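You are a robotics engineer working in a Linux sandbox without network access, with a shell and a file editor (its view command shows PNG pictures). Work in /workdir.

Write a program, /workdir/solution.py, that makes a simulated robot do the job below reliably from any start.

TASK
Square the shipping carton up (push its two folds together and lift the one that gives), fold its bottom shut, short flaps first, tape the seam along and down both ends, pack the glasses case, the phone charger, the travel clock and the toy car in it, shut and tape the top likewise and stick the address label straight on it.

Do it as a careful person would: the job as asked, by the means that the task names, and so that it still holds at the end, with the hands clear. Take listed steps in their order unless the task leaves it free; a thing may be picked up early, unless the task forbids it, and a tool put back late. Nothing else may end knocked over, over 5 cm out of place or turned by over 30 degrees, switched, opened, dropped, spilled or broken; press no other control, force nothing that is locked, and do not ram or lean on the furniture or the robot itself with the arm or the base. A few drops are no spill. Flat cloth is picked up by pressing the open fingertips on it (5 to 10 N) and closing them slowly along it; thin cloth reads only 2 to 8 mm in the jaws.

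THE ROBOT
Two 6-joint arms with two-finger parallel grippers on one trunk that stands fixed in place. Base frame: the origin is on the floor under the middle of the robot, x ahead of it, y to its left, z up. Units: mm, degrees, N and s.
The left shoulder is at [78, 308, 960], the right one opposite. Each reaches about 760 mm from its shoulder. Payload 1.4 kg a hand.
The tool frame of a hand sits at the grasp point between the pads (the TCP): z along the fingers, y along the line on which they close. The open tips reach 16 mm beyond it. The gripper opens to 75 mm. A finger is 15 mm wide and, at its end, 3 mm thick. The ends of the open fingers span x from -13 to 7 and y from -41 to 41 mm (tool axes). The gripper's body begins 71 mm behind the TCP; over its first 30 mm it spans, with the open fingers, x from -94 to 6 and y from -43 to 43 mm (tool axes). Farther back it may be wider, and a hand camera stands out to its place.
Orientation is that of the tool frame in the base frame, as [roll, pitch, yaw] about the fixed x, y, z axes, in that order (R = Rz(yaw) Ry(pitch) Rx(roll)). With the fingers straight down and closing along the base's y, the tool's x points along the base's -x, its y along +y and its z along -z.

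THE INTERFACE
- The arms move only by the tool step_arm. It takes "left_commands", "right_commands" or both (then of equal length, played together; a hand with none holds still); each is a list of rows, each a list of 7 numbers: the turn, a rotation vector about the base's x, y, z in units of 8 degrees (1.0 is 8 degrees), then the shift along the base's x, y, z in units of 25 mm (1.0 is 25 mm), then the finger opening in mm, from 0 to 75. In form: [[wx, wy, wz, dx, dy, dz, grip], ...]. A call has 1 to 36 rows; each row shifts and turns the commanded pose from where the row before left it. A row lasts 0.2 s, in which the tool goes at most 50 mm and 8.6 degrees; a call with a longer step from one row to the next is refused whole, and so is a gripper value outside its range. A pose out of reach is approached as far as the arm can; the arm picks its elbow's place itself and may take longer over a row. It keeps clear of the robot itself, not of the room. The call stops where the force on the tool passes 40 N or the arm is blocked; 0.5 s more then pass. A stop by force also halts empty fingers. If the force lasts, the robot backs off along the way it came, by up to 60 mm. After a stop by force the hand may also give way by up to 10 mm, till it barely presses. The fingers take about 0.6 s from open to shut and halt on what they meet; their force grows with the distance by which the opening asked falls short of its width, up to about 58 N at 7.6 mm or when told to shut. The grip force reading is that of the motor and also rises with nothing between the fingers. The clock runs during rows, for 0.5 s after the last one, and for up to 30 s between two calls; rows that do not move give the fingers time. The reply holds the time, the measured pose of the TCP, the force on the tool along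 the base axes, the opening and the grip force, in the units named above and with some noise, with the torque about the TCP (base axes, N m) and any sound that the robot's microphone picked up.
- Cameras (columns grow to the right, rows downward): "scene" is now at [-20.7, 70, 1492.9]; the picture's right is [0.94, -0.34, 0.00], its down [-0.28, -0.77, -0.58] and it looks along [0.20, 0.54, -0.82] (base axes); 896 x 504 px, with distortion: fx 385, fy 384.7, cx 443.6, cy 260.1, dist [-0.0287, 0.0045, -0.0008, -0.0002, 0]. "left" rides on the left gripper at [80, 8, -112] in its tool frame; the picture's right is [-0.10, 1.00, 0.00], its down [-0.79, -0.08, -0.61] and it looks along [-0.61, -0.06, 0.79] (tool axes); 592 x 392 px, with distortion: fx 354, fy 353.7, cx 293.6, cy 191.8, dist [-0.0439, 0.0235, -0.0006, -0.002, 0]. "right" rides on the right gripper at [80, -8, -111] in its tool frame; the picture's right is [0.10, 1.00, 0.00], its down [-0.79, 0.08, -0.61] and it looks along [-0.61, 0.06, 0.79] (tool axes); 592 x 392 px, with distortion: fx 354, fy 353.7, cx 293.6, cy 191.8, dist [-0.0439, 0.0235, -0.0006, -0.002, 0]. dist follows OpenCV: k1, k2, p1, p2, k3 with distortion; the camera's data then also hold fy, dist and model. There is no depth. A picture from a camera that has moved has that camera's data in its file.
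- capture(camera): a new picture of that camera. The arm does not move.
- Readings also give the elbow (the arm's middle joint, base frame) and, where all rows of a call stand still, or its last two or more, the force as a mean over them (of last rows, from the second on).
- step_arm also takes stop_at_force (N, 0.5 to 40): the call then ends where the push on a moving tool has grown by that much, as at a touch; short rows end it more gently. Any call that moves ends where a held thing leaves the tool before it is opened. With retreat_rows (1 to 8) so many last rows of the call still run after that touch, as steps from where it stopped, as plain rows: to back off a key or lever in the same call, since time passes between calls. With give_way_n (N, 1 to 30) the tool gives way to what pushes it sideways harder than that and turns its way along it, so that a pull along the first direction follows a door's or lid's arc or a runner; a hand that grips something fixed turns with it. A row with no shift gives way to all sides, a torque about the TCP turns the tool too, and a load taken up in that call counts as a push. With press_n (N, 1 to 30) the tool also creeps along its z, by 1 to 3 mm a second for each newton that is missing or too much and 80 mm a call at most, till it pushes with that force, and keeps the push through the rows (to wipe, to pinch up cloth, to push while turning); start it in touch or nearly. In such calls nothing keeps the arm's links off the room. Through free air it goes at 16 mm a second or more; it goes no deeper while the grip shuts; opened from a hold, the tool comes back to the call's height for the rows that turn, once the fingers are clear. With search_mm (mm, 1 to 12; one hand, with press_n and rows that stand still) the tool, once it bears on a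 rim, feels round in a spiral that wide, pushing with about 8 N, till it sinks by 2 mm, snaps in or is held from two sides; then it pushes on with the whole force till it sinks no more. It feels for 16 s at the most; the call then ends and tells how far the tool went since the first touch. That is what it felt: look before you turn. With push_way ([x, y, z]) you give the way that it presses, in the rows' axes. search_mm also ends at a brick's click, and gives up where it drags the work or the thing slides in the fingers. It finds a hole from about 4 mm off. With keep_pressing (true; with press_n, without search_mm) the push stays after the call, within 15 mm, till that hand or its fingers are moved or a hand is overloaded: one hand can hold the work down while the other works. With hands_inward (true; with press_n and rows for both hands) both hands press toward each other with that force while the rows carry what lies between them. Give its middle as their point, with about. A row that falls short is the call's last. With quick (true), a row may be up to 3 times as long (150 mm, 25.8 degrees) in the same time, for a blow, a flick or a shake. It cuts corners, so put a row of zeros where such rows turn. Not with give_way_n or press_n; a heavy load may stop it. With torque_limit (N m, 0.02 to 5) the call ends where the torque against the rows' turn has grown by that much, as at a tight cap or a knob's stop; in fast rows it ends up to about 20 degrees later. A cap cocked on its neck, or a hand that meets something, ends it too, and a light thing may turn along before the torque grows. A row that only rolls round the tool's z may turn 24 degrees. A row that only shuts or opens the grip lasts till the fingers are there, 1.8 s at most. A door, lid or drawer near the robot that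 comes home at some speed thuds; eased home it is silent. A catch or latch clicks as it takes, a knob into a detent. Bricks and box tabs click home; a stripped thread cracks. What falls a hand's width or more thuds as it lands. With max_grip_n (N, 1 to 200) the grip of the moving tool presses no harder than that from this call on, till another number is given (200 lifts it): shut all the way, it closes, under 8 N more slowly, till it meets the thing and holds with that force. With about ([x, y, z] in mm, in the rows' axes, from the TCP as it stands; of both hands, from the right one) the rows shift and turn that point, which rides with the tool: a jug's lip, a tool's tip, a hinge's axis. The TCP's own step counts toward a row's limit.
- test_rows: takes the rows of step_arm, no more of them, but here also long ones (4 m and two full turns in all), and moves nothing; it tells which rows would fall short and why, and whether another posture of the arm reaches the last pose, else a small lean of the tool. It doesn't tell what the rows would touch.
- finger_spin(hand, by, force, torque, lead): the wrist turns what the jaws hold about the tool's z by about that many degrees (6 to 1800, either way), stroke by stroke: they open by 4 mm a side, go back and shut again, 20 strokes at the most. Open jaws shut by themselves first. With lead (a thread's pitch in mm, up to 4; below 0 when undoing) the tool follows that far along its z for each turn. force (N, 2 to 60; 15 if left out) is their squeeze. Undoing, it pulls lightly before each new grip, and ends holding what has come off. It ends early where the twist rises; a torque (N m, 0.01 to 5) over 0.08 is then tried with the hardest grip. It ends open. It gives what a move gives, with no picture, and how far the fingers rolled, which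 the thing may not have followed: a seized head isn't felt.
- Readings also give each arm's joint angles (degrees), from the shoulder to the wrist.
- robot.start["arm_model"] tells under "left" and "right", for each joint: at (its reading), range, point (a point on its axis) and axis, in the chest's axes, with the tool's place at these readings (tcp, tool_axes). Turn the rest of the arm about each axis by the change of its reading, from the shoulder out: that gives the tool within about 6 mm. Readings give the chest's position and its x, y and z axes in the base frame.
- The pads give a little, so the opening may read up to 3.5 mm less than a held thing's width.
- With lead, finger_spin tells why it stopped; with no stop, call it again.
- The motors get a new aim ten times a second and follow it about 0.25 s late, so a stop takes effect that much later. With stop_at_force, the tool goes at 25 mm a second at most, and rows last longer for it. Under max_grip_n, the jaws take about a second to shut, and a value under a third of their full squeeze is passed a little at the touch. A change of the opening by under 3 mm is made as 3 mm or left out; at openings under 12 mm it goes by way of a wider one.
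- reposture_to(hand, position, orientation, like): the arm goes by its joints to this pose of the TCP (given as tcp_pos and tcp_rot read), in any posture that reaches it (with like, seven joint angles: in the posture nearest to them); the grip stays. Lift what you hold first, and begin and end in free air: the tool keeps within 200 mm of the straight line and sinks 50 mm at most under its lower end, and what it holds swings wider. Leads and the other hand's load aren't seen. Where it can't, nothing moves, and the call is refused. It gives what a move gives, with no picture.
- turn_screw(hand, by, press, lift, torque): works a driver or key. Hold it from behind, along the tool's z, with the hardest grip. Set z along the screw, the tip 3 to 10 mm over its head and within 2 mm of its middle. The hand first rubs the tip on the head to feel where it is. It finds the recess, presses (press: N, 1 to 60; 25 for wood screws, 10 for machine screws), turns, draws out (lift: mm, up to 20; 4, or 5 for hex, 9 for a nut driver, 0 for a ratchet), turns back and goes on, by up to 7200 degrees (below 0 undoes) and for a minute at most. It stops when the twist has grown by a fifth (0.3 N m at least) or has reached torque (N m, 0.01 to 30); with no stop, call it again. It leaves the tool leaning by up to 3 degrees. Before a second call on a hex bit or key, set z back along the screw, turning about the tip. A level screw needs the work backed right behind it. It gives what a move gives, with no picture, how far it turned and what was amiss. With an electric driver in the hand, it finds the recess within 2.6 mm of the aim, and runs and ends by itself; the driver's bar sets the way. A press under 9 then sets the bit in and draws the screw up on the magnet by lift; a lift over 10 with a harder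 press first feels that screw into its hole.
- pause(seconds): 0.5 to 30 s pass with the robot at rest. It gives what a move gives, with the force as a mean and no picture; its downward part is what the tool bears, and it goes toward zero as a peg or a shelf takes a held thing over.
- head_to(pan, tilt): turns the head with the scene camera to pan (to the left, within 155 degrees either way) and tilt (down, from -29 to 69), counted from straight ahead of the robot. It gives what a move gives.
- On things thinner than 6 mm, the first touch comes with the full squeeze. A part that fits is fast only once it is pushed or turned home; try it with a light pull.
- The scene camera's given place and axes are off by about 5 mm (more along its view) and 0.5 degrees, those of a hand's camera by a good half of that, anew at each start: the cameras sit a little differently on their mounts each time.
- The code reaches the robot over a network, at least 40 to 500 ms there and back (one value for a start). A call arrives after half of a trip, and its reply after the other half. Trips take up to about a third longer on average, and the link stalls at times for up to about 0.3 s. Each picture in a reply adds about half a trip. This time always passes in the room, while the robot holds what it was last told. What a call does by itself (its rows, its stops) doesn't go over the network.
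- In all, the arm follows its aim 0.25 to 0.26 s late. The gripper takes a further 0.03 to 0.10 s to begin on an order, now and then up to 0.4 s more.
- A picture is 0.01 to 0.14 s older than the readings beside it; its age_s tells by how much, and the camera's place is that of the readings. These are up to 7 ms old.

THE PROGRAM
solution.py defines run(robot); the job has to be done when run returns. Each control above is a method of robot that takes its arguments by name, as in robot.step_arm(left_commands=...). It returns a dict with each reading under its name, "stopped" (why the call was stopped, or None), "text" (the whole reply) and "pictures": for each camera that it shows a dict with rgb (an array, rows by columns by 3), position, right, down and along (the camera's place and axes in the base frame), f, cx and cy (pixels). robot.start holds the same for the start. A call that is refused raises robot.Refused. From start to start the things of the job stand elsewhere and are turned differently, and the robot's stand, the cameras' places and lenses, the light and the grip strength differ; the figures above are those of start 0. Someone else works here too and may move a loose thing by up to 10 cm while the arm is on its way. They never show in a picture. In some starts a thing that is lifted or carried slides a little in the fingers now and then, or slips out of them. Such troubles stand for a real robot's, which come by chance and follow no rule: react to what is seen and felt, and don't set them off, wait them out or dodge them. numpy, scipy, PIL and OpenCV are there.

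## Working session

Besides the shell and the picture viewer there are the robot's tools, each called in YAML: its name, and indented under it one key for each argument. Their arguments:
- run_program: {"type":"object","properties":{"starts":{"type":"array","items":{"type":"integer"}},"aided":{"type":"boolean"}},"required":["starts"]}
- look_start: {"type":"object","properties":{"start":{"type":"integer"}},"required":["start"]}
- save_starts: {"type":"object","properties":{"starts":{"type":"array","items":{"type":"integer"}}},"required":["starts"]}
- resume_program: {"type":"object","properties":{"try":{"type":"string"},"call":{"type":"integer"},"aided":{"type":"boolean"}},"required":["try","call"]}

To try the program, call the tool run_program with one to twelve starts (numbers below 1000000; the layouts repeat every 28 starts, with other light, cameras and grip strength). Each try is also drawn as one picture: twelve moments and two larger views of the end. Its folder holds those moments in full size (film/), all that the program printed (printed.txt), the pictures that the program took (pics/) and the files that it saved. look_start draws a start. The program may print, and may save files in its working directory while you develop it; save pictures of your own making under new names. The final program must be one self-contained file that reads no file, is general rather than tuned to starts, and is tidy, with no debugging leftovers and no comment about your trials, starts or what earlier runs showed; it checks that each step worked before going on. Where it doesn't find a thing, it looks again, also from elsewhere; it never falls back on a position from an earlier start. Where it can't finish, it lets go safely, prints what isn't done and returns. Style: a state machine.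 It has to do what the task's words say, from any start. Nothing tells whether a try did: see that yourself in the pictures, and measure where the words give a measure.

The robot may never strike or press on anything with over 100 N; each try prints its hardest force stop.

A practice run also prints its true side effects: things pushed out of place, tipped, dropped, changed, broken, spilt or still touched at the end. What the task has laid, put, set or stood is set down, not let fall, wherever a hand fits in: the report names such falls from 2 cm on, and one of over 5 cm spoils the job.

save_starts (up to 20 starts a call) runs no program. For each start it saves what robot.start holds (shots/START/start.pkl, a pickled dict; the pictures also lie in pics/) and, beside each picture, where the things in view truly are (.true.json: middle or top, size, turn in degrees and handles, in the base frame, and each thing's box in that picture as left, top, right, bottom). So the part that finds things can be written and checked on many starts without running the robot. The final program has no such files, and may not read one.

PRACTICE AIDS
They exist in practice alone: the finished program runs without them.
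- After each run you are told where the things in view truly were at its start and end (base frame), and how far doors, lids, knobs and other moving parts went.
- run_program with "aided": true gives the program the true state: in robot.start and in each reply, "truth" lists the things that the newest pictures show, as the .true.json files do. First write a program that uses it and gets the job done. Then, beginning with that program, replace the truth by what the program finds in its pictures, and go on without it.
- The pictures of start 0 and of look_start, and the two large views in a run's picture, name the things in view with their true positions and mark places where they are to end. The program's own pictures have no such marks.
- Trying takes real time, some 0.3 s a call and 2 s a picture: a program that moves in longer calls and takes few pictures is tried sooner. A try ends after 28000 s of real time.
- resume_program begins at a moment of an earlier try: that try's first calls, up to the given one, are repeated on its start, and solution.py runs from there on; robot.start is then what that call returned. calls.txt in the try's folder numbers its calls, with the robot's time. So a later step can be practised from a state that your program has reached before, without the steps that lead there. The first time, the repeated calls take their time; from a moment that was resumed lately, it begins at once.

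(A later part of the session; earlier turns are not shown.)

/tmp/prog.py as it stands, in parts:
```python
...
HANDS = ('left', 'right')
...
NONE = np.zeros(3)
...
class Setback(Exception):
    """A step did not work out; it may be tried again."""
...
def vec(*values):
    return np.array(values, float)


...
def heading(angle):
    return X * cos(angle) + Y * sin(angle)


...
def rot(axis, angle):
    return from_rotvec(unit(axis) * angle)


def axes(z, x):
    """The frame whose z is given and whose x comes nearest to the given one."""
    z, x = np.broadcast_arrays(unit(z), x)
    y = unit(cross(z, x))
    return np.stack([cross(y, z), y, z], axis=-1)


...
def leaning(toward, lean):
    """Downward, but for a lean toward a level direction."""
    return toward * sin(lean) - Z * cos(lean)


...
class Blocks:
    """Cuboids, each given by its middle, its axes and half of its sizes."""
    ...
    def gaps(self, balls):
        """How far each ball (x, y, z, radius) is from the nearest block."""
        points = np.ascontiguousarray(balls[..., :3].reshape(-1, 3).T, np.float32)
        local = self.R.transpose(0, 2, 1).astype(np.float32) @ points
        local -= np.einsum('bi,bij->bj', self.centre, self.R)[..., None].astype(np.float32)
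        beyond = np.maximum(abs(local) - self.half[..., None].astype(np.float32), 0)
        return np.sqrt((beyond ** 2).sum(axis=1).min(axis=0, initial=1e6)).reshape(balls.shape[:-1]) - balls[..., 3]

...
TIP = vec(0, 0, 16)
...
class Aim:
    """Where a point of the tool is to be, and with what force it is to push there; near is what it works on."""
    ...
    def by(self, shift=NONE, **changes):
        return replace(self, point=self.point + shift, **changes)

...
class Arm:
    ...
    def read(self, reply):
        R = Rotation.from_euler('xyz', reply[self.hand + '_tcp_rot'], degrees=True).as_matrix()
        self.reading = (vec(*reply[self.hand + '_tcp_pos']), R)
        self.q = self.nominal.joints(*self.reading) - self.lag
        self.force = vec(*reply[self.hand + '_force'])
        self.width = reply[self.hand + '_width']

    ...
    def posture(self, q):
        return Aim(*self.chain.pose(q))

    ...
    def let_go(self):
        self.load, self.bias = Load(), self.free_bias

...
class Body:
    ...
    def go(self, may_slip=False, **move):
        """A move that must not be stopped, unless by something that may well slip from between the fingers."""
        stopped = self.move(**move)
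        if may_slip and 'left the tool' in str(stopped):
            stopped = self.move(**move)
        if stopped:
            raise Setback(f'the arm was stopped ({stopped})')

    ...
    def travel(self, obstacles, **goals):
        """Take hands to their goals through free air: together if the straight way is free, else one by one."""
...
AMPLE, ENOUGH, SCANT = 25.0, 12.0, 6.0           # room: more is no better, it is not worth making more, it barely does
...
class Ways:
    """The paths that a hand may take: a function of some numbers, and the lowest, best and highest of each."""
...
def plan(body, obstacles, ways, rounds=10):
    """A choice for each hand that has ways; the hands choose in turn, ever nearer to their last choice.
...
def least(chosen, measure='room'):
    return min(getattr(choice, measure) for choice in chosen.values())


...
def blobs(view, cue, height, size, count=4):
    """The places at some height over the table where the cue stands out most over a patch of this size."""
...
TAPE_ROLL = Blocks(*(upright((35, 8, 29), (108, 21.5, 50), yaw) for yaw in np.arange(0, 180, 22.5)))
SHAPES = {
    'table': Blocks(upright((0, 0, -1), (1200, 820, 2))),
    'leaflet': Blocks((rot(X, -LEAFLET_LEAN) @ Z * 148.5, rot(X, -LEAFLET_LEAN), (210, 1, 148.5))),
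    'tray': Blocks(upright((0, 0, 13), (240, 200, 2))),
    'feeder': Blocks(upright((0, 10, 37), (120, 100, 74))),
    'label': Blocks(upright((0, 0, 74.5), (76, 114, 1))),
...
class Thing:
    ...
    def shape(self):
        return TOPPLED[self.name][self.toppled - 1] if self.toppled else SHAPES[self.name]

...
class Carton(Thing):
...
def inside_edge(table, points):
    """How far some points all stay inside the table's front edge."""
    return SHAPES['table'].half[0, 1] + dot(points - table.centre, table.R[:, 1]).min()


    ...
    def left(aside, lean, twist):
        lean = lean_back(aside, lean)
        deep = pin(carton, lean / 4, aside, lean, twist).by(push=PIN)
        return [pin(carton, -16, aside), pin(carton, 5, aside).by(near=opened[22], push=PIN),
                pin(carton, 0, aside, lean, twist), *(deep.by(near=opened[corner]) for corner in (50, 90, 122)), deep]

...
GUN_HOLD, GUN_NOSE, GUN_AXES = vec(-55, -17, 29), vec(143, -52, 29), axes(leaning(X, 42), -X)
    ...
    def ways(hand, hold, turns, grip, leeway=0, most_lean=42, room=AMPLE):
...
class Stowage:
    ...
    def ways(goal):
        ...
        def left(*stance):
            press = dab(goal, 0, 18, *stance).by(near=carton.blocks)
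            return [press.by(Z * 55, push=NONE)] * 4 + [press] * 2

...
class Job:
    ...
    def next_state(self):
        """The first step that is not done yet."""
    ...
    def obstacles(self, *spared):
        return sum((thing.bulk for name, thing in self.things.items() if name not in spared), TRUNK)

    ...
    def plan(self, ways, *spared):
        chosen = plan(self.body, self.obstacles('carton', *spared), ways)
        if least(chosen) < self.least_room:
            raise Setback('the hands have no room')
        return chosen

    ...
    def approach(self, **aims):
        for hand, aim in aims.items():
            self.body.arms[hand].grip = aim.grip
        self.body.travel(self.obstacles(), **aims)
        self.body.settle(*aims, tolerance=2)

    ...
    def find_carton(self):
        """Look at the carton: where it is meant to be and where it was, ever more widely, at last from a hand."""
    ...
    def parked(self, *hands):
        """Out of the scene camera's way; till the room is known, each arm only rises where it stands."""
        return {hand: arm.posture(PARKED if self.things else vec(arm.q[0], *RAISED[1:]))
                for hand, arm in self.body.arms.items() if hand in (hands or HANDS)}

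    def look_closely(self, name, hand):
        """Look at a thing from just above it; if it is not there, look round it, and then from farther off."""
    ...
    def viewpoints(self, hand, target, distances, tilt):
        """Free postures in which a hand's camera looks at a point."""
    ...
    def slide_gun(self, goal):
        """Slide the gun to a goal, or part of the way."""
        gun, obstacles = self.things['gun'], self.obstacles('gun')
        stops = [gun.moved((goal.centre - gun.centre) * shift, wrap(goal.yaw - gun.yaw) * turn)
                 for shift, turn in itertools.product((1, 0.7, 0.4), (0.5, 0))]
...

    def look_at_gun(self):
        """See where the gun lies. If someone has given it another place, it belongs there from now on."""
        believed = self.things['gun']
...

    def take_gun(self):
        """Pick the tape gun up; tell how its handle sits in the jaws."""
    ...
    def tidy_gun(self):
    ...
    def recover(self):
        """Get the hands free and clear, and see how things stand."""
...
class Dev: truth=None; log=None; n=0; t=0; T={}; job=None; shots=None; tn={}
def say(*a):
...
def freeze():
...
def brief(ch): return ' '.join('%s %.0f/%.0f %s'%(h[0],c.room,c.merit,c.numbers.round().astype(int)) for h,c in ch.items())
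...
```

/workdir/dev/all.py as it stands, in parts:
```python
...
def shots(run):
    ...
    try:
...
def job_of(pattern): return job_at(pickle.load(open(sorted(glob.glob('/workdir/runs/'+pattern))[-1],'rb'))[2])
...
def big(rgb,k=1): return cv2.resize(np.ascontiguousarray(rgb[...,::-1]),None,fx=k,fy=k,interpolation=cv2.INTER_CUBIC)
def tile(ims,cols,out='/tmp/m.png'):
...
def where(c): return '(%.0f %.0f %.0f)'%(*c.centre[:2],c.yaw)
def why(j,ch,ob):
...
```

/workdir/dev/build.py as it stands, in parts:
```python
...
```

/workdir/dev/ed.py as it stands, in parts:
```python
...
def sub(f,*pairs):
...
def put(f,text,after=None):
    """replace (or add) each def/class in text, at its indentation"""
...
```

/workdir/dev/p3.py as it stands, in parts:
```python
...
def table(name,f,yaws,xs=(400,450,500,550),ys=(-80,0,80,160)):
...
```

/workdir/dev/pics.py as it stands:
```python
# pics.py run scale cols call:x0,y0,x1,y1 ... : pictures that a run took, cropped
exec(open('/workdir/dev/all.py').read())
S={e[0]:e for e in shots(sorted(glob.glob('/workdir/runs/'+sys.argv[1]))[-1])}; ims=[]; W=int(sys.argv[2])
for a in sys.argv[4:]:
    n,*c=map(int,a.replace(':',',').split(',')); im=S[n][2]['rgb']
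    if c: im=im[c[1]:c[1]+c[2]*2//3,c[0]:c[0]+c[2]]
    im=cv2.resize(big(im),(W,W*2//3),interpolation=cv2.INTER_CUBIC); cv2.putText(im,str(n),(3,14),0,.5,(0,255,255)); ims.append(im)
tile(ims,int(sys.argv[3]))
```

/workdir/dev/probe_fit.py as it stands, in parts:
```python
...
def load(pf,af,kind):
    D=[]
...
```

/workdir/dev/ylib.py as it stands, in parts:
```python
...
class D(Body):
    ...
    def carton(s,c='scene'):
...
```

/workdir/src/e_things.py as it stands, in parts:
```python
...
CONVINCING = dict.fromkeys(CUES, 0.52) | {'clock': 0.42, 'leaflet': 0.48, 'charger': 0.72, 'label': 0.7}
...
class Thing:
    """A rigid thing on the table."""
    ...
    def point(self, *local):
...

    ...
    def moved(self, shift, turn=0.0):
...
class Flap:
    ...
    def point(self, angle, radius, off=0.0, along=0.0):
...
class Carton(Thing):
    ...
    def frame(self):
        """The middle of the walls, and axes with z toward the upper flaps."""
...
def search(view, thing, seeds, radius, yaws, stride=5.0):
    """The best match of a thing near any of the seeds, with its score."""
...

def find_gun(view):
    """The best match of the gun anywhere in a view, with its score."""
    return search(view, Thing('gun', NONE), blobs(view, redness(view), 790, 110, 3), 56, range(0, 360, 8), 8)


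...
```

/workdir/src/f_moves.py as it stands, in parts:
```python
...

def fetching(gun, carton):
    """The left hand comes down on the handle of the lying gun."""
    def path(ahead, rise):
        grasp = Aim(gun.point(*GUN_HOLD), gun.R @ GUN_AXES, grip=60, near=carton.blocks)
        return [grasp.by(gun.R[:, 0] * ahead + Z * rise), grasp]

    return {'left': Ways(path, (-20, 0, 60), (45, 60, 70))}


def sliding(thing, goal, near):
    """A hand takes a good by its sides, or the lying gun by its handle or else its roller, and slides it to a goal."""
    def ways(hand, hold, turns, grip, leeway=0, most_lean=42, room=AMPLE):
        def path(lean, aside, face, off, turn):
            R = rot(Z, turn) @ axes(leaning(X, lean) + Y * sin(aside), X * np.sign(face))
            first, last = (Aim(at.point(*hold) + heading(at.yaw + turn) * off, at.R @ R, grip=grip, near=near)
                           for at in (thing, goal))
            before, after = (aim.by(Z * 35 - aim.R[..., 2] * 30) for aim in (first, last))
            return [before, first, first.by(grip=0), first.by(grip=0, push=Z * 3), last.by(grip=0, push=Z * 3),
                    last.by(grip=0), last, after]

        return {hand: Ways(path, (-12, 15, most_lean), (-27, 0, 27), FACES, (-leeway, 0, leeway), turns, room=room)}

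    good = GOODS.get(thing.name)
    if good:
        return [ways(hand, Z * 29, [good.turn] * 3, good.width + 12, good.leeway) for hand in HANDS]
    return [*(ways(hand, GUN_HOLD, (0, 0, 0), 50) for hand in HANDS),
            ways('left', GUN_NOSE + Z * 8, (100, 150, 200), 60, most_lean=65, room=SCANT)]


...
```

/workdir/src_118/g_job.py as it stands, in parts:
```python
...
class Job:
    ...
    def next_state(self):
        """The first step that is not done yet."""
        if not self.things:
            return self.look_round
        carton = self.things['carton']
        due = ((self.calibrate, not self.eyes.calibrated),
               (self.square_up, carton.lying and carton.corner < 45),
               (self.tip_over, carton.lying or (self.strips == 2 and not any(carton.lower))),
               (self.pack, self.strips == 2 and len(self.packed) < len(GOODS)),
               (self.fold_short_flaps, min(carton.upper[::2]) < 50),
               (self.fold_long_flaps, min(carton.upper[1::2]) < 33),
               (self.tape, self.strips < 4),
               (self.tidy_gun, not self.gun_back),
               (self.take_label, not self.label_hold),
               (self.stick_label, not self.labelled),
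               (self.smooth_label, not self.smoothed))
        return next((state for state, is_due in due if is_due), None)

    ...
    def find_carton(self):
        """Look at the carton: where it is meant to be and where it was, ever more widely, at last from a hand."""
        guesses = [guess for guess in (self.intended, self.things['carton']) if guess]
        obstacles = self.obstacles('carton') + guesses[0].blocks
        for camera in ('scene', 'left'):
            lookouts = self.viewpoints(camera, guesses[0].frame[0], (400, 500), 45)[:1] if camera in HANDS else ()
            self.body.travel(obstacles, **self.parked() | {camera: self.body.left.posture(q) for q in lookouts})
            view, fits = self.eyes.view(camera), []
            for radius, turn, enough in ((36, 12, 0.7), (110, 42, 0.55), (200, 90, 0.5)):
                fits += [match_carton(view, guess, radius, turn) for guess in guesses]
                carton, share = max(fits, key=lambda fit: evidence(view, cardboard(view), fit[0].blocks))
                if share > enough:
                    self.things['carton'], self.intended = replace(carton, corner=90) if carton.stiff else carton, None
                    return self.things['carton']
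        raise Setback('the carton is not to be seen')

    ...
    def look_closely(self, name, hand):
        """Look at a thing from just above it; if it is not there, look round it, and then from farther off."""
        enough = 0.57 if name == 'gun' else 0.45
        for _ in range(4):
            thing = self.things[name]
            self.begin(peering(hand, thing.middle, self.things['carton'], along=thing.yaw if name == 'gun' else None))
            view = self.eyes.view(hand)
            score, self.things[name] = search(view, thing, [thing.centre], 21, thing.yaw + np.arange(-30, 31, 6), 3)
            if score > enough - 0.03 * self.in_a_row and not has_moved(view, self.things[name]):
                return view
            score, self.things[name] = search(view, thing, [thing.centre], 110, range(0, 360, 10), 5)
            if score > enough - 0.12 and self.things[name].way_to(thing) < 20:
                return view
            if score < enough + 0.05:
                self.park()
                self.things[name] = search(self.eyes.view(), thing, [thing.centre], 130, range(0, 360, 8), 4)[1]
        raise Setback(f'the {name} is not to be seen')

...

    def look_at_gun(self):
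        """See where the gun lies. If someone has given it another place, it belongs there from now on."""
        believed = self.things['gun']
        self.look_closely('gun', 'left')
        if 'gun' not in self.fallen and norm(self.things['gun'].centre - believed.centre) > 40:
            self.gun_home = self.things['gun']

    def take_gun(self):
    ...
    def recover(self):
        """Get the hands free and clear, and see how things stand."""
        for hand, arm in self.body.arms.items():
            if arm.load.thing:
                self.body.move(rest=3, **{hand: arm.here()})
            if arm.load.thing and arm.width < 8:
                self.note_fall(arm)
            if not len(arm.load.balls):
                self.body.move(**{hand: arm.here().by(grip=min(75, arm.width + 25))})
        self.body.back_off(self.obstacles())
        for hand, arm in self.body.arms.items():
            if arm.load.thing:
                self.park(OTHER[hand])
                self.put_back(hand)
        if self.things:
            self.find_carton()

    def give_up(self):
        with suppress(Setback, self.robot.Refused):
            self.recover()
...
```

View /tmp/m.png

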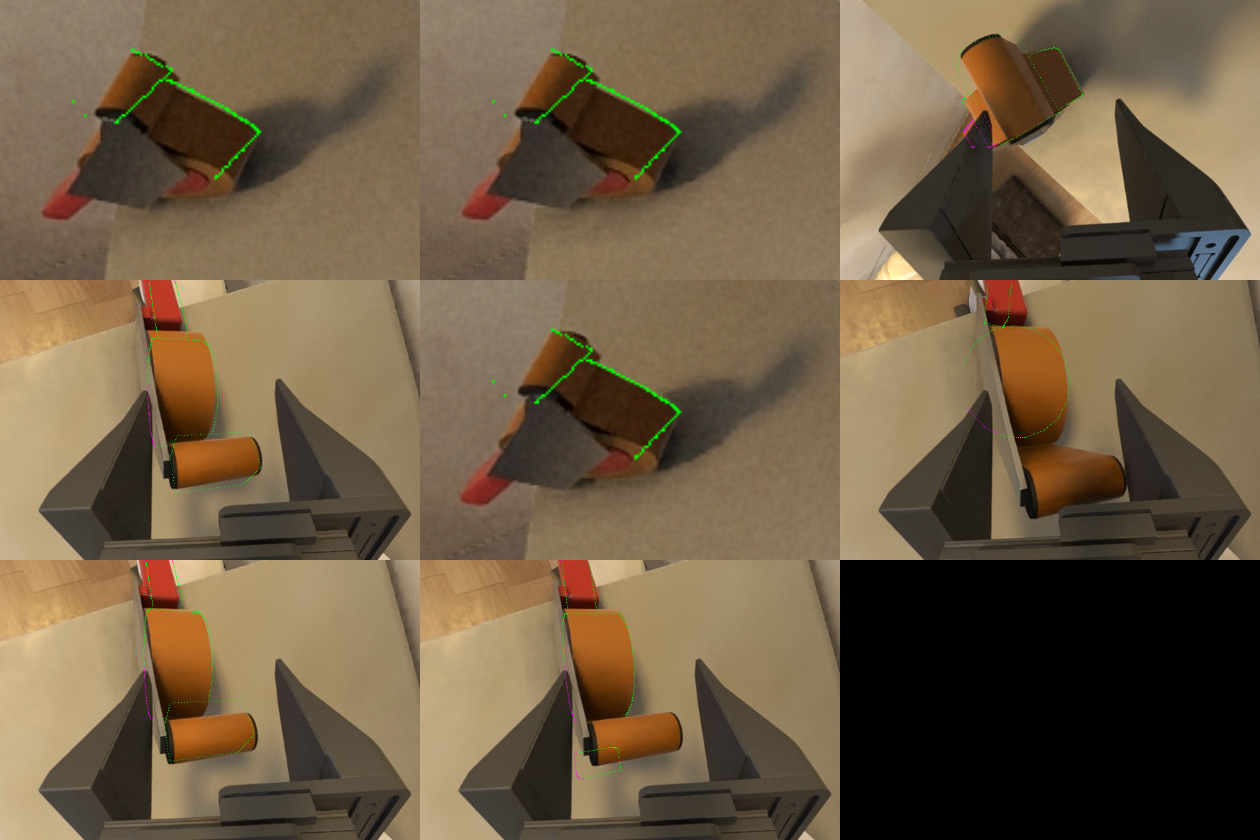

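```bash
cd /workdir && cat > /tmp/e3.py <<'E'
exec(open('/workdir/dev/ed.py').read())
put('e_things','''
def find_gun(view, cues):
    """The best match of the gun wherever some cues stand out in a view, with its score."""
    seeds = np.vstack([blobs(view, cue(view), 790, 110, 3) for cue in cues])
    return search(view, Thing('gun', NONE), seeds, 56, range(0, 360, 8), 8)
''')
sub('e_things',"find_gun(view)\n","find_gun(view, [redness])\n")
put('f_moves','''
def laying_flat(gun, carton):
    """The left fingertips tip the gun, which stands on edge, over onto its side plate."""
    def path(lean, toward, roll):
        R = axes(leaning(heading(toward), lean), heading(roll))
        return [Aim(gun.point(0, aside, up), R, TIP, grip=0, near=carton.blocks + (gun.bulk if aside > 0 else Blocks()))
                for aside, up in ((60, 200), (60, 85), (-30, 85), (-20, 200))]

    return {'left': Ways(path, (0, 20, 60), (-180, 0, 180), (0, 180, 360))}
''',after='fetching')
put('g_job','''
    def overview(self, camera, thing):
        """A view of a thing from afar, with the arms out of the way; a hand looks from elsewhere after each setback."""
        goals = self.parked()
        if camera in HANDS:
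            lookouts = self.viewpoints(camera, thing.middle, (400, 500), 45)
            goals[camera] = self.body.arms[camera].posture(lookouts[self.setbacks % len(lookouts)])
        self.body.travel(self.obstacles(thing.name) + thing.bulk, **goals)
        return self.eyes.view(camera)
''',after='perform')
sub('g_job','''        obstacles = self.obstacles('carton') + guesses[0].blocks
        for camera in ('scene', 'left'):
            lookouts = self.viewpoints(camera, guesses[0].frame[0], (400, 500), 45)[:1] if camera in HANDS else ()
            self.body.travel(obstacles, **self.parked() | {camera: self.body.left.posture(q) for q in lookouts})
            view, fits = self.eyes.view(camera), []
''','''        for camera in ('scene', 'left'):
            view, fits = self.overview(camera, guesses[0]), []
''',
'''        due = ((self.calibrate, not self.eyes.calibrated),
''','''        due = ((self.calibrate, not self.eyes.calibrated),
               (self.lay_gun_flat, self.things['gun'].toppled),
''',
'''        self.look_closely('gun', 'left')
        if 'gun' not in''','''        self.look_closely('gun', 'left')
        if self.things['gun'].toppled:
            raise Setback('the tape gun stands on edge')
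        if 'gun' not in''',
'''        if self.things:
            self.find_carton()
''','''        if self.things:
            self.find_carton()
        if 'gun' in self.fallen:
            self.find_fallen_gun()
''')
put('g_job','''
    def find_fallen_gun(self):
        """Look all over the table: the gun may have rolled far."""
        for camera in ('scene', 'left'):
            score, gun = find_gun(self.overview(camera, self.things['gun']), [redness, brownness])
            if score > CONVINCING['gun']:
                self.things['gun'] = gun

    def lay_gun_flat(self):
        gun = self.things['gun']
        above, *path = self.plan(laying_flat(gun, self.things['carton']), 'gun')['left'].aims
        self.approach(left=above)
        self.body.go(left=path, step=6)
        self.things['gun'] = replace(gun.moved(gun.R[:, 1] * -80), toppled=0)
        self.find_fallen_gun()
        self.look_at_gun()
''',after='look_at_gun')
E
python3 /tmp/e3.py; awk 'length>120' src/*.py; grep -n "class Carton" -A95 src/e_things.py | grep -n "def \|bulk"; grep -n "def blocks" -B1 -A14 src/e_things.py | tail -20; python3 dev/build.py RESUME='118_start129/s0257*' STOP=tip_over STRICT=6
```

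```text
# How things may come to rest after a fall: the clock on its face or back, the gun on edge with its side plate toward -y.
13:130-    def frame(self):
19:136-    def flap(self, side, end=1):
28:145-    def blocks(self):
38:155-    def slack(self):
43:160-    def stiff(self):
47:164-    def with_flap(self, side, angle):
50:167-    def opened(self, corner):
54:171-    def end_for_end(self):
59:176-    def tipped(self):
66:183-    def on_way(self, goal, share, lift):
80:197-def on_table(point):
84:201-def inside_edge(table, points):
89:206-def refine(view, thing, cue, reaches=(5, 3, 2), covers=Blocks()):
91:208-    def placed(changes):
75-    @property
76-    def place(self):
77-        return vec(*self.centre[:2], self.yaw)
--
144-    @cached_property
145:    def blocks(self):
146-        blocks = []
147-        for side in range(4):
148-            upper, lower = self.flap(side), self.flap(side, -1)
149-            blocks += [upper.block(self.upper[side]), lower.block(self.lower[side]),
150-                       ((upper.hinge + lower.hinge) / 2, np.transpose([upper.along, upper.inward, upper.up]),
151-                        ((upper.length + SLOT) / 2, BOARD / 2, norm(upper.hinge - lower.hinge) / 2))]
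152-        return Blocks(*blocks)
153-
154-    @property
155-    def slack(self):
156-        """Whether the walls are up, but free to swing out of square."""
157-        return self.corner > 10 and not any(self.lower) and max(self.upper) < 60
158-
159-    @property
```

```bash
cd /workdir && python3 - <<'E'
exec(open('/workdir/dev/ed.py').read())
sub('e_things',"# How things may come to rest after a fall: the clock on its face or back, the gun on edge with its side plate toward -y.","# How things may come to rest after a fall: the clock on its face or back, the gun on edge, its side plate toward -y.")
E
python3 dev/build.py RESUME='118_start129/s0257*' STOP=tip_over STRICT=6
```

```text
(no output)
```

resume_program:
  try: "118_start129"
  call: 257
  aided: true

```text
start 129: the program ran to its end; ended at 843 s after 86 calls; force stops 0; side effects: lp gun on the floor; picture: runs/119_start129/film.png
truly, at the start (base frame, mm): shipping carton middle [499.0, 9.0, 742.0], turned -78.0 degrees; glasses case middle [363.0, -372.0, 762.0], turned 3.0 degrees; shipping carton inside top [455.0, -1.0, 818.0], turned -78.0 degrees; phone charger middle [288.0, -465.0, 758.0], turned -3.0 degrees; travel clock middle [363.0, -466.0, 772.0], turned 6.0 degrees; toy car middle [441.0, -465.0, 763.0], turned 4.0 degrees; address label middle [574.0, -423.0, 815.0], turned -84.0 degrees; lost property tray middle [364.0, -418.0, 747.0], turned 1.0 degrees; shipping carton left bottom flap middle [409.0, 25.0, 748.0], turned to 0.0 degrees (shut 90.0, open 0.0); shipping carton front bottom flap middle [412.0, -10.0, 742.0], turned to 0.0 degrees (shut 90.0, open 0.0); shipping carton left wall middle [492.0, 43.0, 748.0], turned to 2.0 degrees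 (shut 90.0, open 0.0); shipping carton back bottom flap middle [443.0, -156.0, 751.0], turned to 0.0 degrees (shut 90.0, open 0.0); label feeder middle [600.0, -420.0, 777.0], turned -84.0 degrees; shipping carton right bottom flap middle [454.0, -190.0, 744.0], turned to -0.0 degrees (shut 90.0, open 0.0); shipping carton left top flap middle [575.0, 61.0, 748.0], turned to 0.0 degrees (shut 90.0, open 0.0); shipping carton back wall middle [530.0, -138.0, 751.0], turned to 178.0 degrees (shut 90.0, open 0.0)
truly, at the end (base frame, mm): shipping carton middle [379.0, -11.0, 866.0], turned -45.0 degrees; glasses case middle [363.0, -372.0, 762.0], turned 3.0 degrees; shipping carton inside top [433.0, 43.0, 911.0], turned -45.0 degrees; phone charger middle [288.0, -465.0, 758.0], turned -3.0 degrees; travel clock middle [363.0, -466.0, 772.0], turned 6.0 degrees; toy car middle [441.0, -465.0, 763.0], turned 4.0 degrees; address label middle [574.0, -423.0, 815.0], turned -84.0 degrees; shipping carton left wall middle [356.0, 120.0, 866.0], turned to 87.4 degrees (shut 90.0, open 0.0); shipping carton left bottom flap middle [382.0, 92.0, 912.0], turned to 92.4 degrees (shut 90.0, open 0.0); shipping carton left top flap middle [356.0, 120.0, 782.0], turned to -0.0 degrees (shut 90.0, open 0.0)
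truly, parts that move: shipping carton left bottom flap turns from 90 (shut) to 0 (open) degrees: 0 at the start, 0 to 166.3 on the way, 92.4 at the end; shipping carton front bottom flap turns from 90 (shut) to 0 (open) degrees: 0 at the start, 0 to 90.4 on the way, 90.4 at the end; shipping carton left wall turns from 90 (shut) to 0 (open) degrees: 2 at the start, 2 to 135 on the way, 87.4 at the end; shipping carton back bottom flap turns from 90 (shut) to 0 (open) degrees: 0 at the start, -8.6 to 90.4 on the way, 90.3 at the end; shipping carton right bottom flap turns from 90 (shut) to 0 (open) degrees: -0 at the start, -0 to 165 on the way, 92.5 at the end; shipping carton left top flap turns from 90 (shut) to 0 (open) degrees: 0 at the start, 0 to 0 on the way, -0 at the end; shipping carton back wall turns from 90 (shut) to 0 (open) degrees: 178 at the start, 45 to 178 on the way, 92.6 at the end; shipping carton front top flap turns from 90 (shut) to 0 (open) degrees: 0 at the start, 0 to 3.5 on the way, 1.6 at the end
270 lay_gun_flat the hands have no room
282 lay_gun_flat the hands have no room
294 lay_gun_flat the hands have no room
306 lay_gun_flat the hands have no room
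331 lay_gun_flat the hands have no room
343 lay_gun_flat the hands have no room
```

```bash
cd /workdir && grep -v "seen\|reco \|back " runs/119_start129/log.txt | cut -c1-170 | tail -32; cat > /tmp/t6.py <<'E'
exec(open('/workdir/dev/all.py').read())
for f in sorted(glob.glob('runs/119_start129/s*lay_gun*')):
    j=job_of(f[5:]); g=j.things['gun']; ob=j.obstacles('carton','gun'); ch=plan(j.body,ob,laying_flat(g,j.things['carton']))
    print(f[-24:],where(g),g.toppled,why(j,ch,ob),inside_edge(j.things['table'],g.centre[None]))
S=shots('runs/119_start129')
for e in S:
    g=[t for t in e[4] or [] if 'gun' in t['name']]
    if g: print(e[0],e[1],g[0]['centre'],g[0]['yaw'],g[0]['tilt'])
print([e[:2] for e in S if e[0]>300])
E
python3 /tmp/t6.py
```

```text
== recover 270 t 658.9 cpu 10.4
  restate l [ 1.  0. -2.] False
  found 280 gun 0.67 [748.2 398.7] 220
  found 282 gun 0.55 [730.4 409.3] 240
== lay_gun_flat 282 t 687.4 cpu 20.1
SETBACK the hands have no room ['lay_gun_flat', 'g', 'plan']
== recover 282 t 687.4 cpu 20.1
  restate l [ 2. -1. -0.] False
  found 292 gun 0.65 [750.  401.5] 221
  found 294 gun 0.66 [766.5 401.5] 210
== lay_gun_flat 294 t 716.0 cpu 29.3
SETBACK the hands have no room ['lay_gun_flat', 'g', 'plan']
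== recover 294 t 716.0 cpu 29.4
  found 304 gun 0.64 [743.4 401.1] 225
  found 306 gun 0.59 [733.2 413.6] 240
== lay_gun_flat 306 t 743.8 cpu 38.1
SETBACK the hands have no room ['lay_gun_flat', 'g', 'plan']
== recover 306 t 743.8 cpu 38.2
  found 316 gun 0.67 [745.6 399.3] 222
  found 318 gun 0.65 [748.2 387.7] 206
== lay_gun_flat 318 t 770.6 cpu 47.0
  plan l 19/12 [ 59  12 112]
  >> 326 heard: thud, thud
326 lay_ l -1,-1,-8 p0 w0  C=379,-11,866/-45/90
  found 329 gun 0.44 [ 393.8 -415.2] 139
  found 331 gun 0.53 [416.1 648.4] 299
SETBACK the hands have no room ['lay_gun_flat', 'look_at_gun', 'look_closely', 'begin', 'g', 'plan']
== recover 331 t 814.6 cpu 55.3
  found 341 gun 0.44 [ 743.5 -127.6] 170
  found 343 gun 0.50 [217.1 771.4] 272
== lay_gun_flat 343 t 842.6 cpu 64.7
SETBACK the hands have no room ['lay_gun_flat', 'g', 'plan']
9/s0270_lay_gun_flat.pkl (731 409 239) 2 l[ 53   7 287] -2:ob22@2 -2:near17@1 8:lo2@0 395.75781310878455
9/s0282_lay_gun_flat.pkl (730 409 240) 2 l[ 53   7 287] -2:ob22@2 -1:near17@1 8:lo2@0 395.3464873073201
9/s0294_lay_gun_flat.pkl (767 402 210) 2 l[ 58  35 315] -0:near19@1 3:hi5@1 6:lo2@0 432.2139215260605
9/s0306_lay_gun_flat.pkl (733 414 240) 2 l[ 51   8 320] -2:near17@1 -2:hi5@1 -1:ob22@2 397.5326431956286
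9/s0318_lay_gun_flat.pkl (748 388 206) 2 l[ 59  12 112] 19:near27@1 21:lo2@0 24:ob27@2 416.05563919991084
9/s0343_lay_gun_flat.pkl (416 648 299) 2 l[ 37  48 125] -36:ob26@0 -7:near20@1 49.618667471565004
270 left [751.0, 434.0, 781.0] -120.0 90
282 left [751.0, 434.0, 781.0] -120.0 90
294 left [751.0, 434.0, 781.0] -120.0 90
306 left [751.0, 434.0, 781.0] -120.0 90
318 left [751.0, 434.0, 781.0] -120.0 90
[[302, 'scene'], [304, 'scene'], [306, 'left'], [314, 'scene'], [316, 'scene'], [318, 'left'], [329, 'scene'], [331, 'left'], [339, 'scene'], [341, 'scene'], [343, 'left']]
```

```bash
cd /workdir && python3 dev/pics.py 119_start129 420 3 270 294 306 318 329 331
```

```text
(no output)
```

View /tmp/m.png

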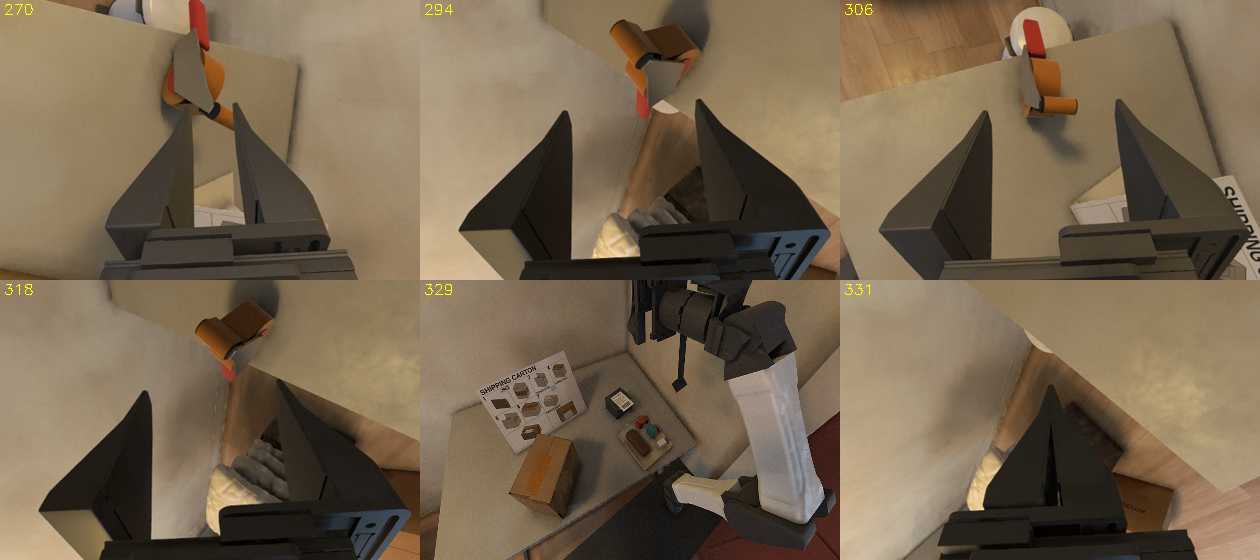

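```bash
cd /workdir; grep -n "def inside_edge" -A4 src/e_things.py; grep -n "inside_edge" src/*.py; grep -n "def handy_place" -A16 src/g_job.py; cat dev/x1.py | head -20
```

```text
201:def inside_edge(table, points):
202-    """How far some points all stay inside the table's front edge."""
203-    return SHAPES['table'].half[0, 1] + dot(points - table.centre, table.R[:, 1]).min()
204-
205-
src/e_things.py:201:def inside_edge(table, points):
src/f_moves.py:80:    room = min(inside_edge(table, spots) - 8, swung_over + 0.3 * square + 2)
src/g_job.py:99:            yield min(obstacles.gaps(balls).min(), inside_edge(table, 0.55 * on_table(place) + 0.45 * balls[:, :3]))
src/g_job.py:375:            return vec(obstacles.gaps(gun.bulk.balls()).min(), inside_edge(self.things['table'], gun.centre[None]))
372:    def handy_place(self):
373-        """The place nearest to the gun's own from which the left hand can fetch it."""
374-        def margins(gun):
375-            return vec(obstacles.gaps(gun.bulk.balls()).min(), inside_edge(self.things['table'], gun.centre[None]))
376-
377-        home, carton, obstacles = self.gun_home, self.things['carton'], self.obstacles('gun')
378-        wanted = np.minimum(margins(home), (SCANT, 40))
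379-        changes = np.random.default_rng(0).normal(0, (1, 1, 0.5), (300, 3)) * np.linspace(0, 80, 300)[:, None]
380-        for spot in sorted((home.at(home.place + change) for change in changes), key=home.way_to):
381-            if (margins(spot) >= wanted).all() and self.room(fetching(spot, carton), 'gun') >= ENOUGH:
382-                return spot
383-        raise Setback('the tape gun is out of reach')
384-
385-    def slide(self, name, goals, force=200):
386-        """Slide the gun or a good to the first of some goals that a hand can take it to, and look at it there."""
387-        beside = self.things.keys() & {'carton', 'tray', *GOODS} - {name}
388-        ways_to = partial(sliding, self.things[name], near=sum((self.things[other].bulk for other in beside), Blocks()))
def extra(job):
    c=job.things['carton']; label=job.find_label(c)
    for slant in (label.R[:,0]*2*np.sign(label.R[0,0]),NONE):
        job.begin(peering('left',label.point(0,0,75),c,slant)); job.eyes.view('left'); say(Dev.T['address label'])
```

```bash
cd /workdir && cat > /tmp/e4.py <<'E'
exec(open('/workdir/dev/ed.py').read())
put('e_things','''
def inside_edges(table, point):
    """How far a point is inside all of the table's edges."""
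    return (SHAPES['table'].half[0] - abs((point - table.centre) @ table.R))[:2].min()
''',after='inside_edge')
sub('e_things','def inside_edge(','def behind_front(')
sub('f_moves','inside_edge(','behind_front(')
sub('g_job',"inside_edge(table, 0.55","behind_front(table, 0.55","inside_edge(self.things['table'], gun.centre[None])","inside_edges(self.things['table'], gun.centre)",
"""        enough = 0.57 if name == 'gun' else 0.45
""","""        enough = 0.57 if name == 'gun' and not self.things[name].toppled else 0.45
""","if score > CONVINCING['gun']:","if score > CONVINCING['gun'] and inside_edges(self.things['table'], gun.centre) > -20:")
put('g_job','''
    def lay_gun_flat(self):
        self.look_closely('gun', 'left')
        gun = self.things['gun']
        landing = gun.point(0, -80, 0)
        if gun.toppled:
            if self.obstacles('gun').gaps(vec(*landing, 70)) < 0 or inside_edges(self.things['table'], landing) < 70:
                raise Setback('there is no safe place to lay the tape gun flat')
            above, *path = self.plan(laying_flat(gun, self.things['carton']), 'gun')['left'].aims
            self.approach(left=above)
            self.body.go(left=path, step=6)
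            self.things['gun'] = Thing('gun', landing, gun.yaw)
            self.find_fallen_gun()
            self.look_at_gun()
''')
E
python3 /tmp/e4.py; awk 'length>120' src/*.py
cat > dev/x2.py <<'E'
def extra(job):
    # stand the gun on edge, as after a fall
    job.take_gun(); b=job.body; rest=b.left.load.thing; done=False
    for pitch in PITCHES:
        def path(yaw,dx,dy,more):
            R=rot(Z,yaw)@rot(Y,-pitch+more)@rot(X,-90)
            at=(TAPE_ROLL.centre[0]-GUN_HOLD)@GUN_AXES
            a=Aim(rest.centre+X*dx+Y*dy+Z*(62+(pitch>90)*1.9*abs(more)),R@GUN_AXES,at,grip=0,near=job.things['carton'].blocks)
            return [a.by(Z*70),a,a.by(grip=70),a.by(a.R[...,2]*-60,grip=70)]
        ch=plan(b,job.obstacles('carton'),{'left':Ways(path,(-180,0,360),(-60,30,120),(-40,20,100),(-22,-12,-8))})
        say(pitch,brief(ch))
        if least(ch)>2: break
    A=ch['left'].aims; job.approach(left=A[0]); b.go(left=A[1],step=6); b.left.let_go(); b.go(left=A[2:],step=6); job.things['gun']=rest; job.fallen.add('gun')
    b.go(left=A[3].by(Z*120),step=20)
    pickle.dump((Dev.n,'recover',freeze()),open('s%04d_recover.pkl'%Dev.n,'wb'))
    job.recover(); say(job.next_state().__name__); job.lay_gun_flat(); say('flat'); job.tidy_gun(); say('tidy')
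PITCHES=[173]
E
python3 dev/build.py RESUME='118_start129/s0224*' STOP=tape X=dev/x2.py; ls runs/118_start129/s022*
```

```text
runs/118_start129/s0224_tape.pkl
```

resume_program:
  try: "118_start129"
  call: 224
  aided: true

```text
start 129: the program ran to its end; ended at 634 s after 36 calls; force stops 0; side effects: none; picture: runs/120_start129/film.png
truly, at the start (base frame, mm): shipping carton middle [499.0, 9.0, 742.0], turned -78.0 degrees; glasses case middle [363.0, -372.0, 762.0], turned 3.0 degrees; shipping carton inside top [455.0, -1.0, 818.0], turned -78.0 degrees; phone charger middle [288.0, -465.0, 758.0], turned -3.0 degrees; travel clock middle [363.0, -466.0, 772.0], turned 6.0 degrees; toy car middle [441.0, -465.0, 763.0], turned 4.0 degrees; address label middle [574.0, -423.0, 815.0], turned -84.0 degrees; lost property tray middle [364.0, -418.0, 747.0], turned 1.0 degrees; shipping carton left bottom flap middle [409.0, 25.0, 748.0], turned to 0.0 degrees (shut 90.0, open 0.0); shipping carton front bottom flap middle [412.0, -10.0, 742.0], turned to 0.0 degrees (shut 90.0, open 0.0); shipping carton left wall middle [492.0, 43.0, 748.0], turned to 2.0 degrees (shut 90.0, open 0.0); shipping carton back bottom flap middle [443.0, -156.0, 751.0], turned to 0.0 degrees (shut 90.0, open 0.0); label feeder middle [600.0, -420.0, 777.0], turned -84.0 degrees; shipping carton right bottom flap middle [454.0, -190.0, 744.0], turned to -0.0 degrees (shut 90.0, open 0.0); shipping carton left top flap middle [575.0, 61.0, 748.0], turned to 0.0 degrees (shut 90.0, open 0.0); shipping carton back wall middle [530.0, -138.0, 751.0], turned to 178.0 degrees (shut 90.0, open 0.0)
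truly, at the end (base frame, mm): shipping carton middle [379.0, -11.0, 866.0], turned -44.0 degrees; glasses case middle [363.0, -372.0, 762.0], turned 3.0 degrees; shipping carton inside top [432.0, 44.0, 911.0], turned -44.0 degrees; phone charger middle [288.0, -465.0, 758.0], turned -3.0 degrees; travel clock middle [363.0, -466.0, 772.0], turned 6.0 degrees; toy car middle [441.0, -465.0, 763.0], turned 4.0 degrees; address label middle [574.0, -423.0, 815.0], turned -84.0 degrees; shipping carton right bottom flap middle [488.0, -8.0, 912.0], turned to 92.5 degrees (shut 90.0, open 0.0); shipping carton right wall middle [515.0, -36.0, 866.0], turned to 87.4 degrees (shut 90.0, open 0.0); shipping carton back bottom flap middle [463.0, 67.0, 917.0], turned to 90.3 degrees (shut 90.0, open 0.0); shipping carton back wall middle [490.0, 95.0, 866.0], turned to 92.6 degrees (shut 90.0, open 0.0); red tape gun middle [658.0, 20.0, 789.0], turned 97.0 degrees; shipping carton front bottom flap middle [405.0, 16.0, 917.0], turned to 90.4 degrees (shut 90.0, open 0.0); shipping carton back top flap middle [489.0, 94.0, 778.0], turned to 0.6 degrees (shut 90.0, open 0.0); shipping carton left bottom flap middle [380.0, 92.0, 912.0], turned to 92.4 degrees (shut 90.0, open 0.0); carton leaflet middle [798.0, -41.0, 873.0], turned -87.0 degrees
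truly, parts that move: shipping carton left bottom flap turns from 90 (shut) to 0 (open) degrees: 0 at the start, 0 to 166.3 on the way, 92.4 at the end; shipping carton front bottom flap turns from 90 (shut) to 0 (open) degrees: 0 at the start, 0 to 90.4 on the way, 90.4 at the end; shipping carton left wall turns from 90 (shut) to 0 (open) degrees: 2 at the start, 2 to 135 on the way, 87.4 at the end; shipping carton back bottom flap turns from 90 (shut) to 0 (open) degrees: 0 at the start, -8.6 to 90.4 on the way, 90.3 at the end; shipping carton right bottom flap turns from 90 (shut) to 0 (open) degrees: -0 at the start, -0 to 165 on the way, 92.5 at the end; shipping carton left top flap turns from 90 (shut) to 0 (open) degrees: 0 at the start, 0 to 0 on the way, -0 at the end; shipping carton back wall turns from 90 (shut) to 0 (open) degrees: 178 at the start, 45 to 178 on the way, 92.6 at the end; shipping carton front top flap turns from 90 (shut) to 0 (open) degrees: 0 at the start, 0 to 3.5 on the way, 2 at the end
extra failed there is no safe place to lay the tape gun flat
```

```bash
cd /workdir && grep -v "seen\|reco \|back " runs/120_start129/log.txt | cut -c1-170 | grep -v "^ *File\|\^\^" | tail -22; python3 - <<'E'
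exec(open('/workdir/dev/all.py').read())
S=shots('runs/120_start129'); ims=[]
for e in S[-3:]:
    g=[t for t in e[4] or [] if 'gun' in t['name']]; print(e[0],e[1],g and {k:v for k,v in g[0].items() if k in('centre','yaw','tilt','handles')})
    ims.append(cv2.resize(big(e[2]['rgb']),(420,280)))
tile(ims,3)
E
```

```text
  plan l 25/25 [  0   0 -94 280]
  found 227 gun 0.82 [ 0.4 -3.3] -0
  plan l 25/25 [ 0 60]
  plan l 25/25 [ 0 60]
233 take l 3,-1,2 p0 w60 lbf=92 C=379,-11,866/-44/90
235 set_ l -1,1,0 p0 w22 lbf=92 C=379,-11,866/-44/90
  handle 7.2
237 take l 1,1,1 p0 w22 lbf=92 rbf=92 C=379,-11,866/-44/90
173 l 21/8 [101 103 -36 -21]
240 extr l 0,2,2 p0 w22 lbf=92 rbf=92 C=379,-11,866/-44/90 R[  78  213 -159] b77 y-35
241 extr l -6,-2,-13 p0 w70 lbf=92 rbf=92 C=379,-11,866/-44/90
242 extr l -5,-2,-9 p0 w70 lbf=92 rbf=92 C=379,-11,866/-44/90
  found 252 gun 0.56 [692.4  27.5] 68
  found 254 gun 0.66 [657.   55.4] 95
lay_gun_flat
  plan l 25/20 [ 19 -11  32 285]
  found 260 gun 0.46 [2.  5.6] 0
    try: 'extra' in globals() and extra(job)
    job.recover(); say(job.next_state().__name__); job.lay_gun_flat(); say('flat'); job.tidy_gun(); say('tidy')
    raise Setback('there is no safe place to lay the tape gun flat')
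<run_path>.Setback: there is no safe place to lay the tape gun flat

252 scene []
254 left {'centre': [658.0, 20.0, 789.0], 'yaw': 97.0, 'tilt': 90, 'handles': [[669.0, -73.0, 772.0]]}
260 left {'centre': [658.0, 20.0, 789.0], 'yaw': 97.0, 'tilt': 90, 'handles': [[669.0, -73.0, 772.0]]}
```

View /tmp/m.png

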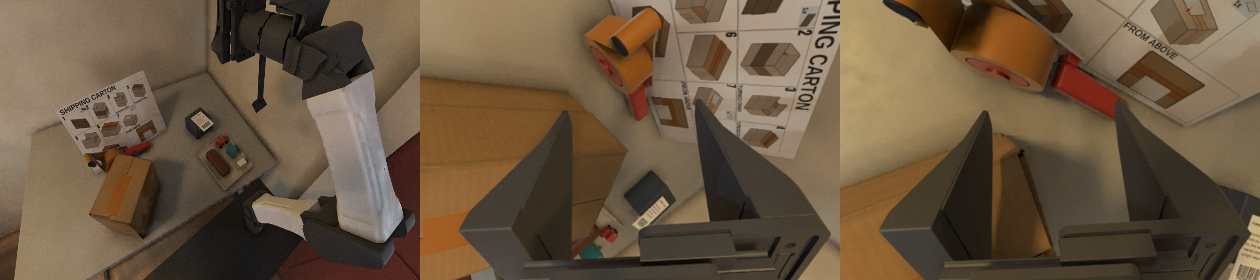

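```bash
cd /workdir && cat > /tmp/e5.py <<'E'
exec(open('/workdir/dev/ed.py').read())
put('g_job','''
    def lay_gun_flat(self):
        """Tip the gun, which stands on edge, onto its side; where it would land badly, slide it homeward first."""
        self.look_closely('gun', 'left')
        for _ in range(5):
            gun = self.things['gun']
            if not gun.toppled:
                return
            landing = gun.point(0, -80, 0)
            if self.obstacles('gun').gaps(vec(*landing, 55)) < 0 or inside_edges(self.things['table'], landing) < 70:
                self.slide_gun(replace(gun, centre=self.gun_home.point(50, 95, 0), yaw=self.gun_home.yaw))
                continue
            above, *path = self.plan(laying_flat(gun, self.things['carton']), 'gun')['left'].aims
            self.approach(left=above)
            self.body.go(left=path, step=6)
            self.things['gun'] = Thing('gun', landing, gun.yaw)
            self.find_fallen_gun()
        raise Setback('the tape gun stands on edge')
''')
sub('f_moves',"""    return [*(ways(hand, GUN_HOLD, (0, 0, 0), 50) for hand in HANDS),
            ways('left', GUN_NOSE + Z * 8, (100, 150, 200), 60, most_lean=65, room=SCANT)]
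""","""    handle = thing.shape.centre[0] + thing.shape.R[0] @ (GUN_HOLD - SHAPES['gun'].centre[0])
    by_roller = ways('left', GUN_NOSE + Z * 8, (100, 150, 200), 60, most_lean=65, room=SCANT)
    return [ways(hand, handle, (0, 0, 0), 56) for hand in HANDS] + [by_roller] * (not thing.toppled)
""","or the lying gun by its handle or else","or the gun by its handle or else")
E
python3 /tmp/e5.py; awk 'length>120' src/*.py; ls runs/120_start129/s0*; python3 dev/build.py RESUME='120_start129/s024*' STOP=tip_over STRICT=3
```

```text
runs/120_start129/s0224_tape.pkl
runs/120_start129/s0242_recover.pkl
```

resume_program:
  try: "120_start129"
  call: 242
  aided: true

```text
start 129: the program ran to its end; ended at 703 s after 46 calls; force stops 0; side effects: none; picture: runs/121_start129/film.png
truly, at the start (base frame, mm): shipping carton middle [499.0, 9.0, 742.0], turned -78.0 degrees; glasses case middle [363.0, -372.0, 762.0], turned 3.0 degrees; shipping carton inside top [455.0, -1.0, 818.0], turned -78.0 degrees; phone charger middle [288.0, -465.0, 758.0], turned -3.0 degrees; travel clock middle [363.0, -466.0, 772.0], turned 6.0 degrees; toy car middle [441.0, -465.0, 763.0], turned 4.0 degrees; address label middle [574.0, -423.0, 815.0], turned -84.0 degrees; lost property tray middle [364.0, -418.0, 747.0], turned 1.0 degrees; shipping carton left bottom flap middle [409.0, 25.0, 748.0], turned to 0.0 degrees (shut 90.0, open 0.0); shipping carton front bottom flap middle [412.0, -10.0, 742.0], turned to 0.0 degrees (shut 90.0, open 0.0); shipping carton left wall middle [492.0, 43.0, 748.0], turned to 2.0 degrees (shut 90.0, open 0.0); shipping carton back bottom flap middle [443.0, -156.0, 751.0], turned to 0.0 degrees (shut 90.0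, open 0.0); label feeder middle [600.0, -420.0, 777.0], turned -84.0 degrees; shipping carton right bottom flap middle [454.0, -190.0, 744.0], turned to -0.0 degrees (shut 90.0, open 0.0); shipping carton left top flap middle [575.0, 61.0, 748.0], turned to 0.0 degrees (shut 90.0, open 0.0); shipping carton back wall middle [530.0, -138.0, 751.0], turned to 178.0 degrees (shut 90.0, open 0.0)
truly, at the end (base frame, mm): shipping carton middle [379.0, -11.0, 866.0], turned -44.0 degrees; glasses case middle [363.0, -372.0, 762.0], turned 3.0 degrees; shipping carton inside top [432.0, 44.0, 911.0], turned -44.0 degrees; phone charger middle [288.0, -465.0, 758.0], turned -3.0 degrees; travel clock middle [363.0, -466.0, 772.0], turned 6.0 degrees; toy car middle [441.0, -465.0, 763.0], turned 4.0 degrees; address label middle [574.0, -423.0, 815.0], turned -84.0 degrees; shipping carton right bottom flap middle [488.0, -8.0, 912.0], turned to 92.5 degrees (shut 90.0, open 0.0); shipping carton right wall middle [515.0, -36.0, 866.0], turned to 87.4 degrees (shut 90.0, open 0.0); shipping carton back bottom flap middle [463.0, 67.0, 917.0], turned to 90.3 degrees (shut 90.0, open 0.0); shipping carton back wall middle [490.0, 95.0, 866.0], turned to 92.6 degrees (shut 90.0, open 0.0); red tape gun middle [653.0, 21.0, 789.0], turned 96.0 degrees; shipping carton front bottom flap middle [405.0, 16.0, 917.0], turned to 90.4 degrees (shut 90.0, open 0.0); shipping carton back top flap middle [489.0, 94.0, 778.0], turned to 0.6 degrees (shut 90.0, open 0.0); shipping carton left bottom flap middle [380.0, 92.0, 912.0], turned to 92.4 degrees (shut 90.0, open 0.0); carton leaflet middle [797.0, -42.0, 873.0], turned -87.0 degrees
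truly, parts that move: shipping carton left bottom flap turns from 90 (shut) to 0 (open) degrees: 0 at the start, 0 to 92.4 on the way, 92.4 at the end; shipping carton front bottom flap turns from 90 (shut) to 0 (open) degrees: 0 at the start, 0 to 90.4 on the way, 90.4 at the end; shipping carton left wall turns from 90 (shut) to 0 (open) degrees: 2 at the start, 2 to 87.4 on the way, 87.4 at the end; shipping carton back bottom flap turns from 90 (shut) to 0 (open) degrees: 0 at the start, 0 to 90.3 on the way, 90.3 at the end; shipping carton right bottom flap turns from 90 (shut) to 0 (open) degrees: -0 at the start, -0 to 92.5 on the way, 92.5 at the end; shipping carton left top flap turns from 90 (shut) to 0 (open) degrees: 0 at the start, 0 to 0 on the way, -0 at the end; shipping carton back wall turns from 90 (shut) to 0 (open) degrees: 178 at the start, 92.6 to 178 on the way, 92.6 at the end; shipping carton front top flap turns from 90 (shut) to 0 (open) degrees: 2 at the start, 2 to 2 on the way, 2 at the end
258 lay_gun_flat the hands have no room
270 tape the hands have no room
288 lay_gun_flat the hands have no room
```

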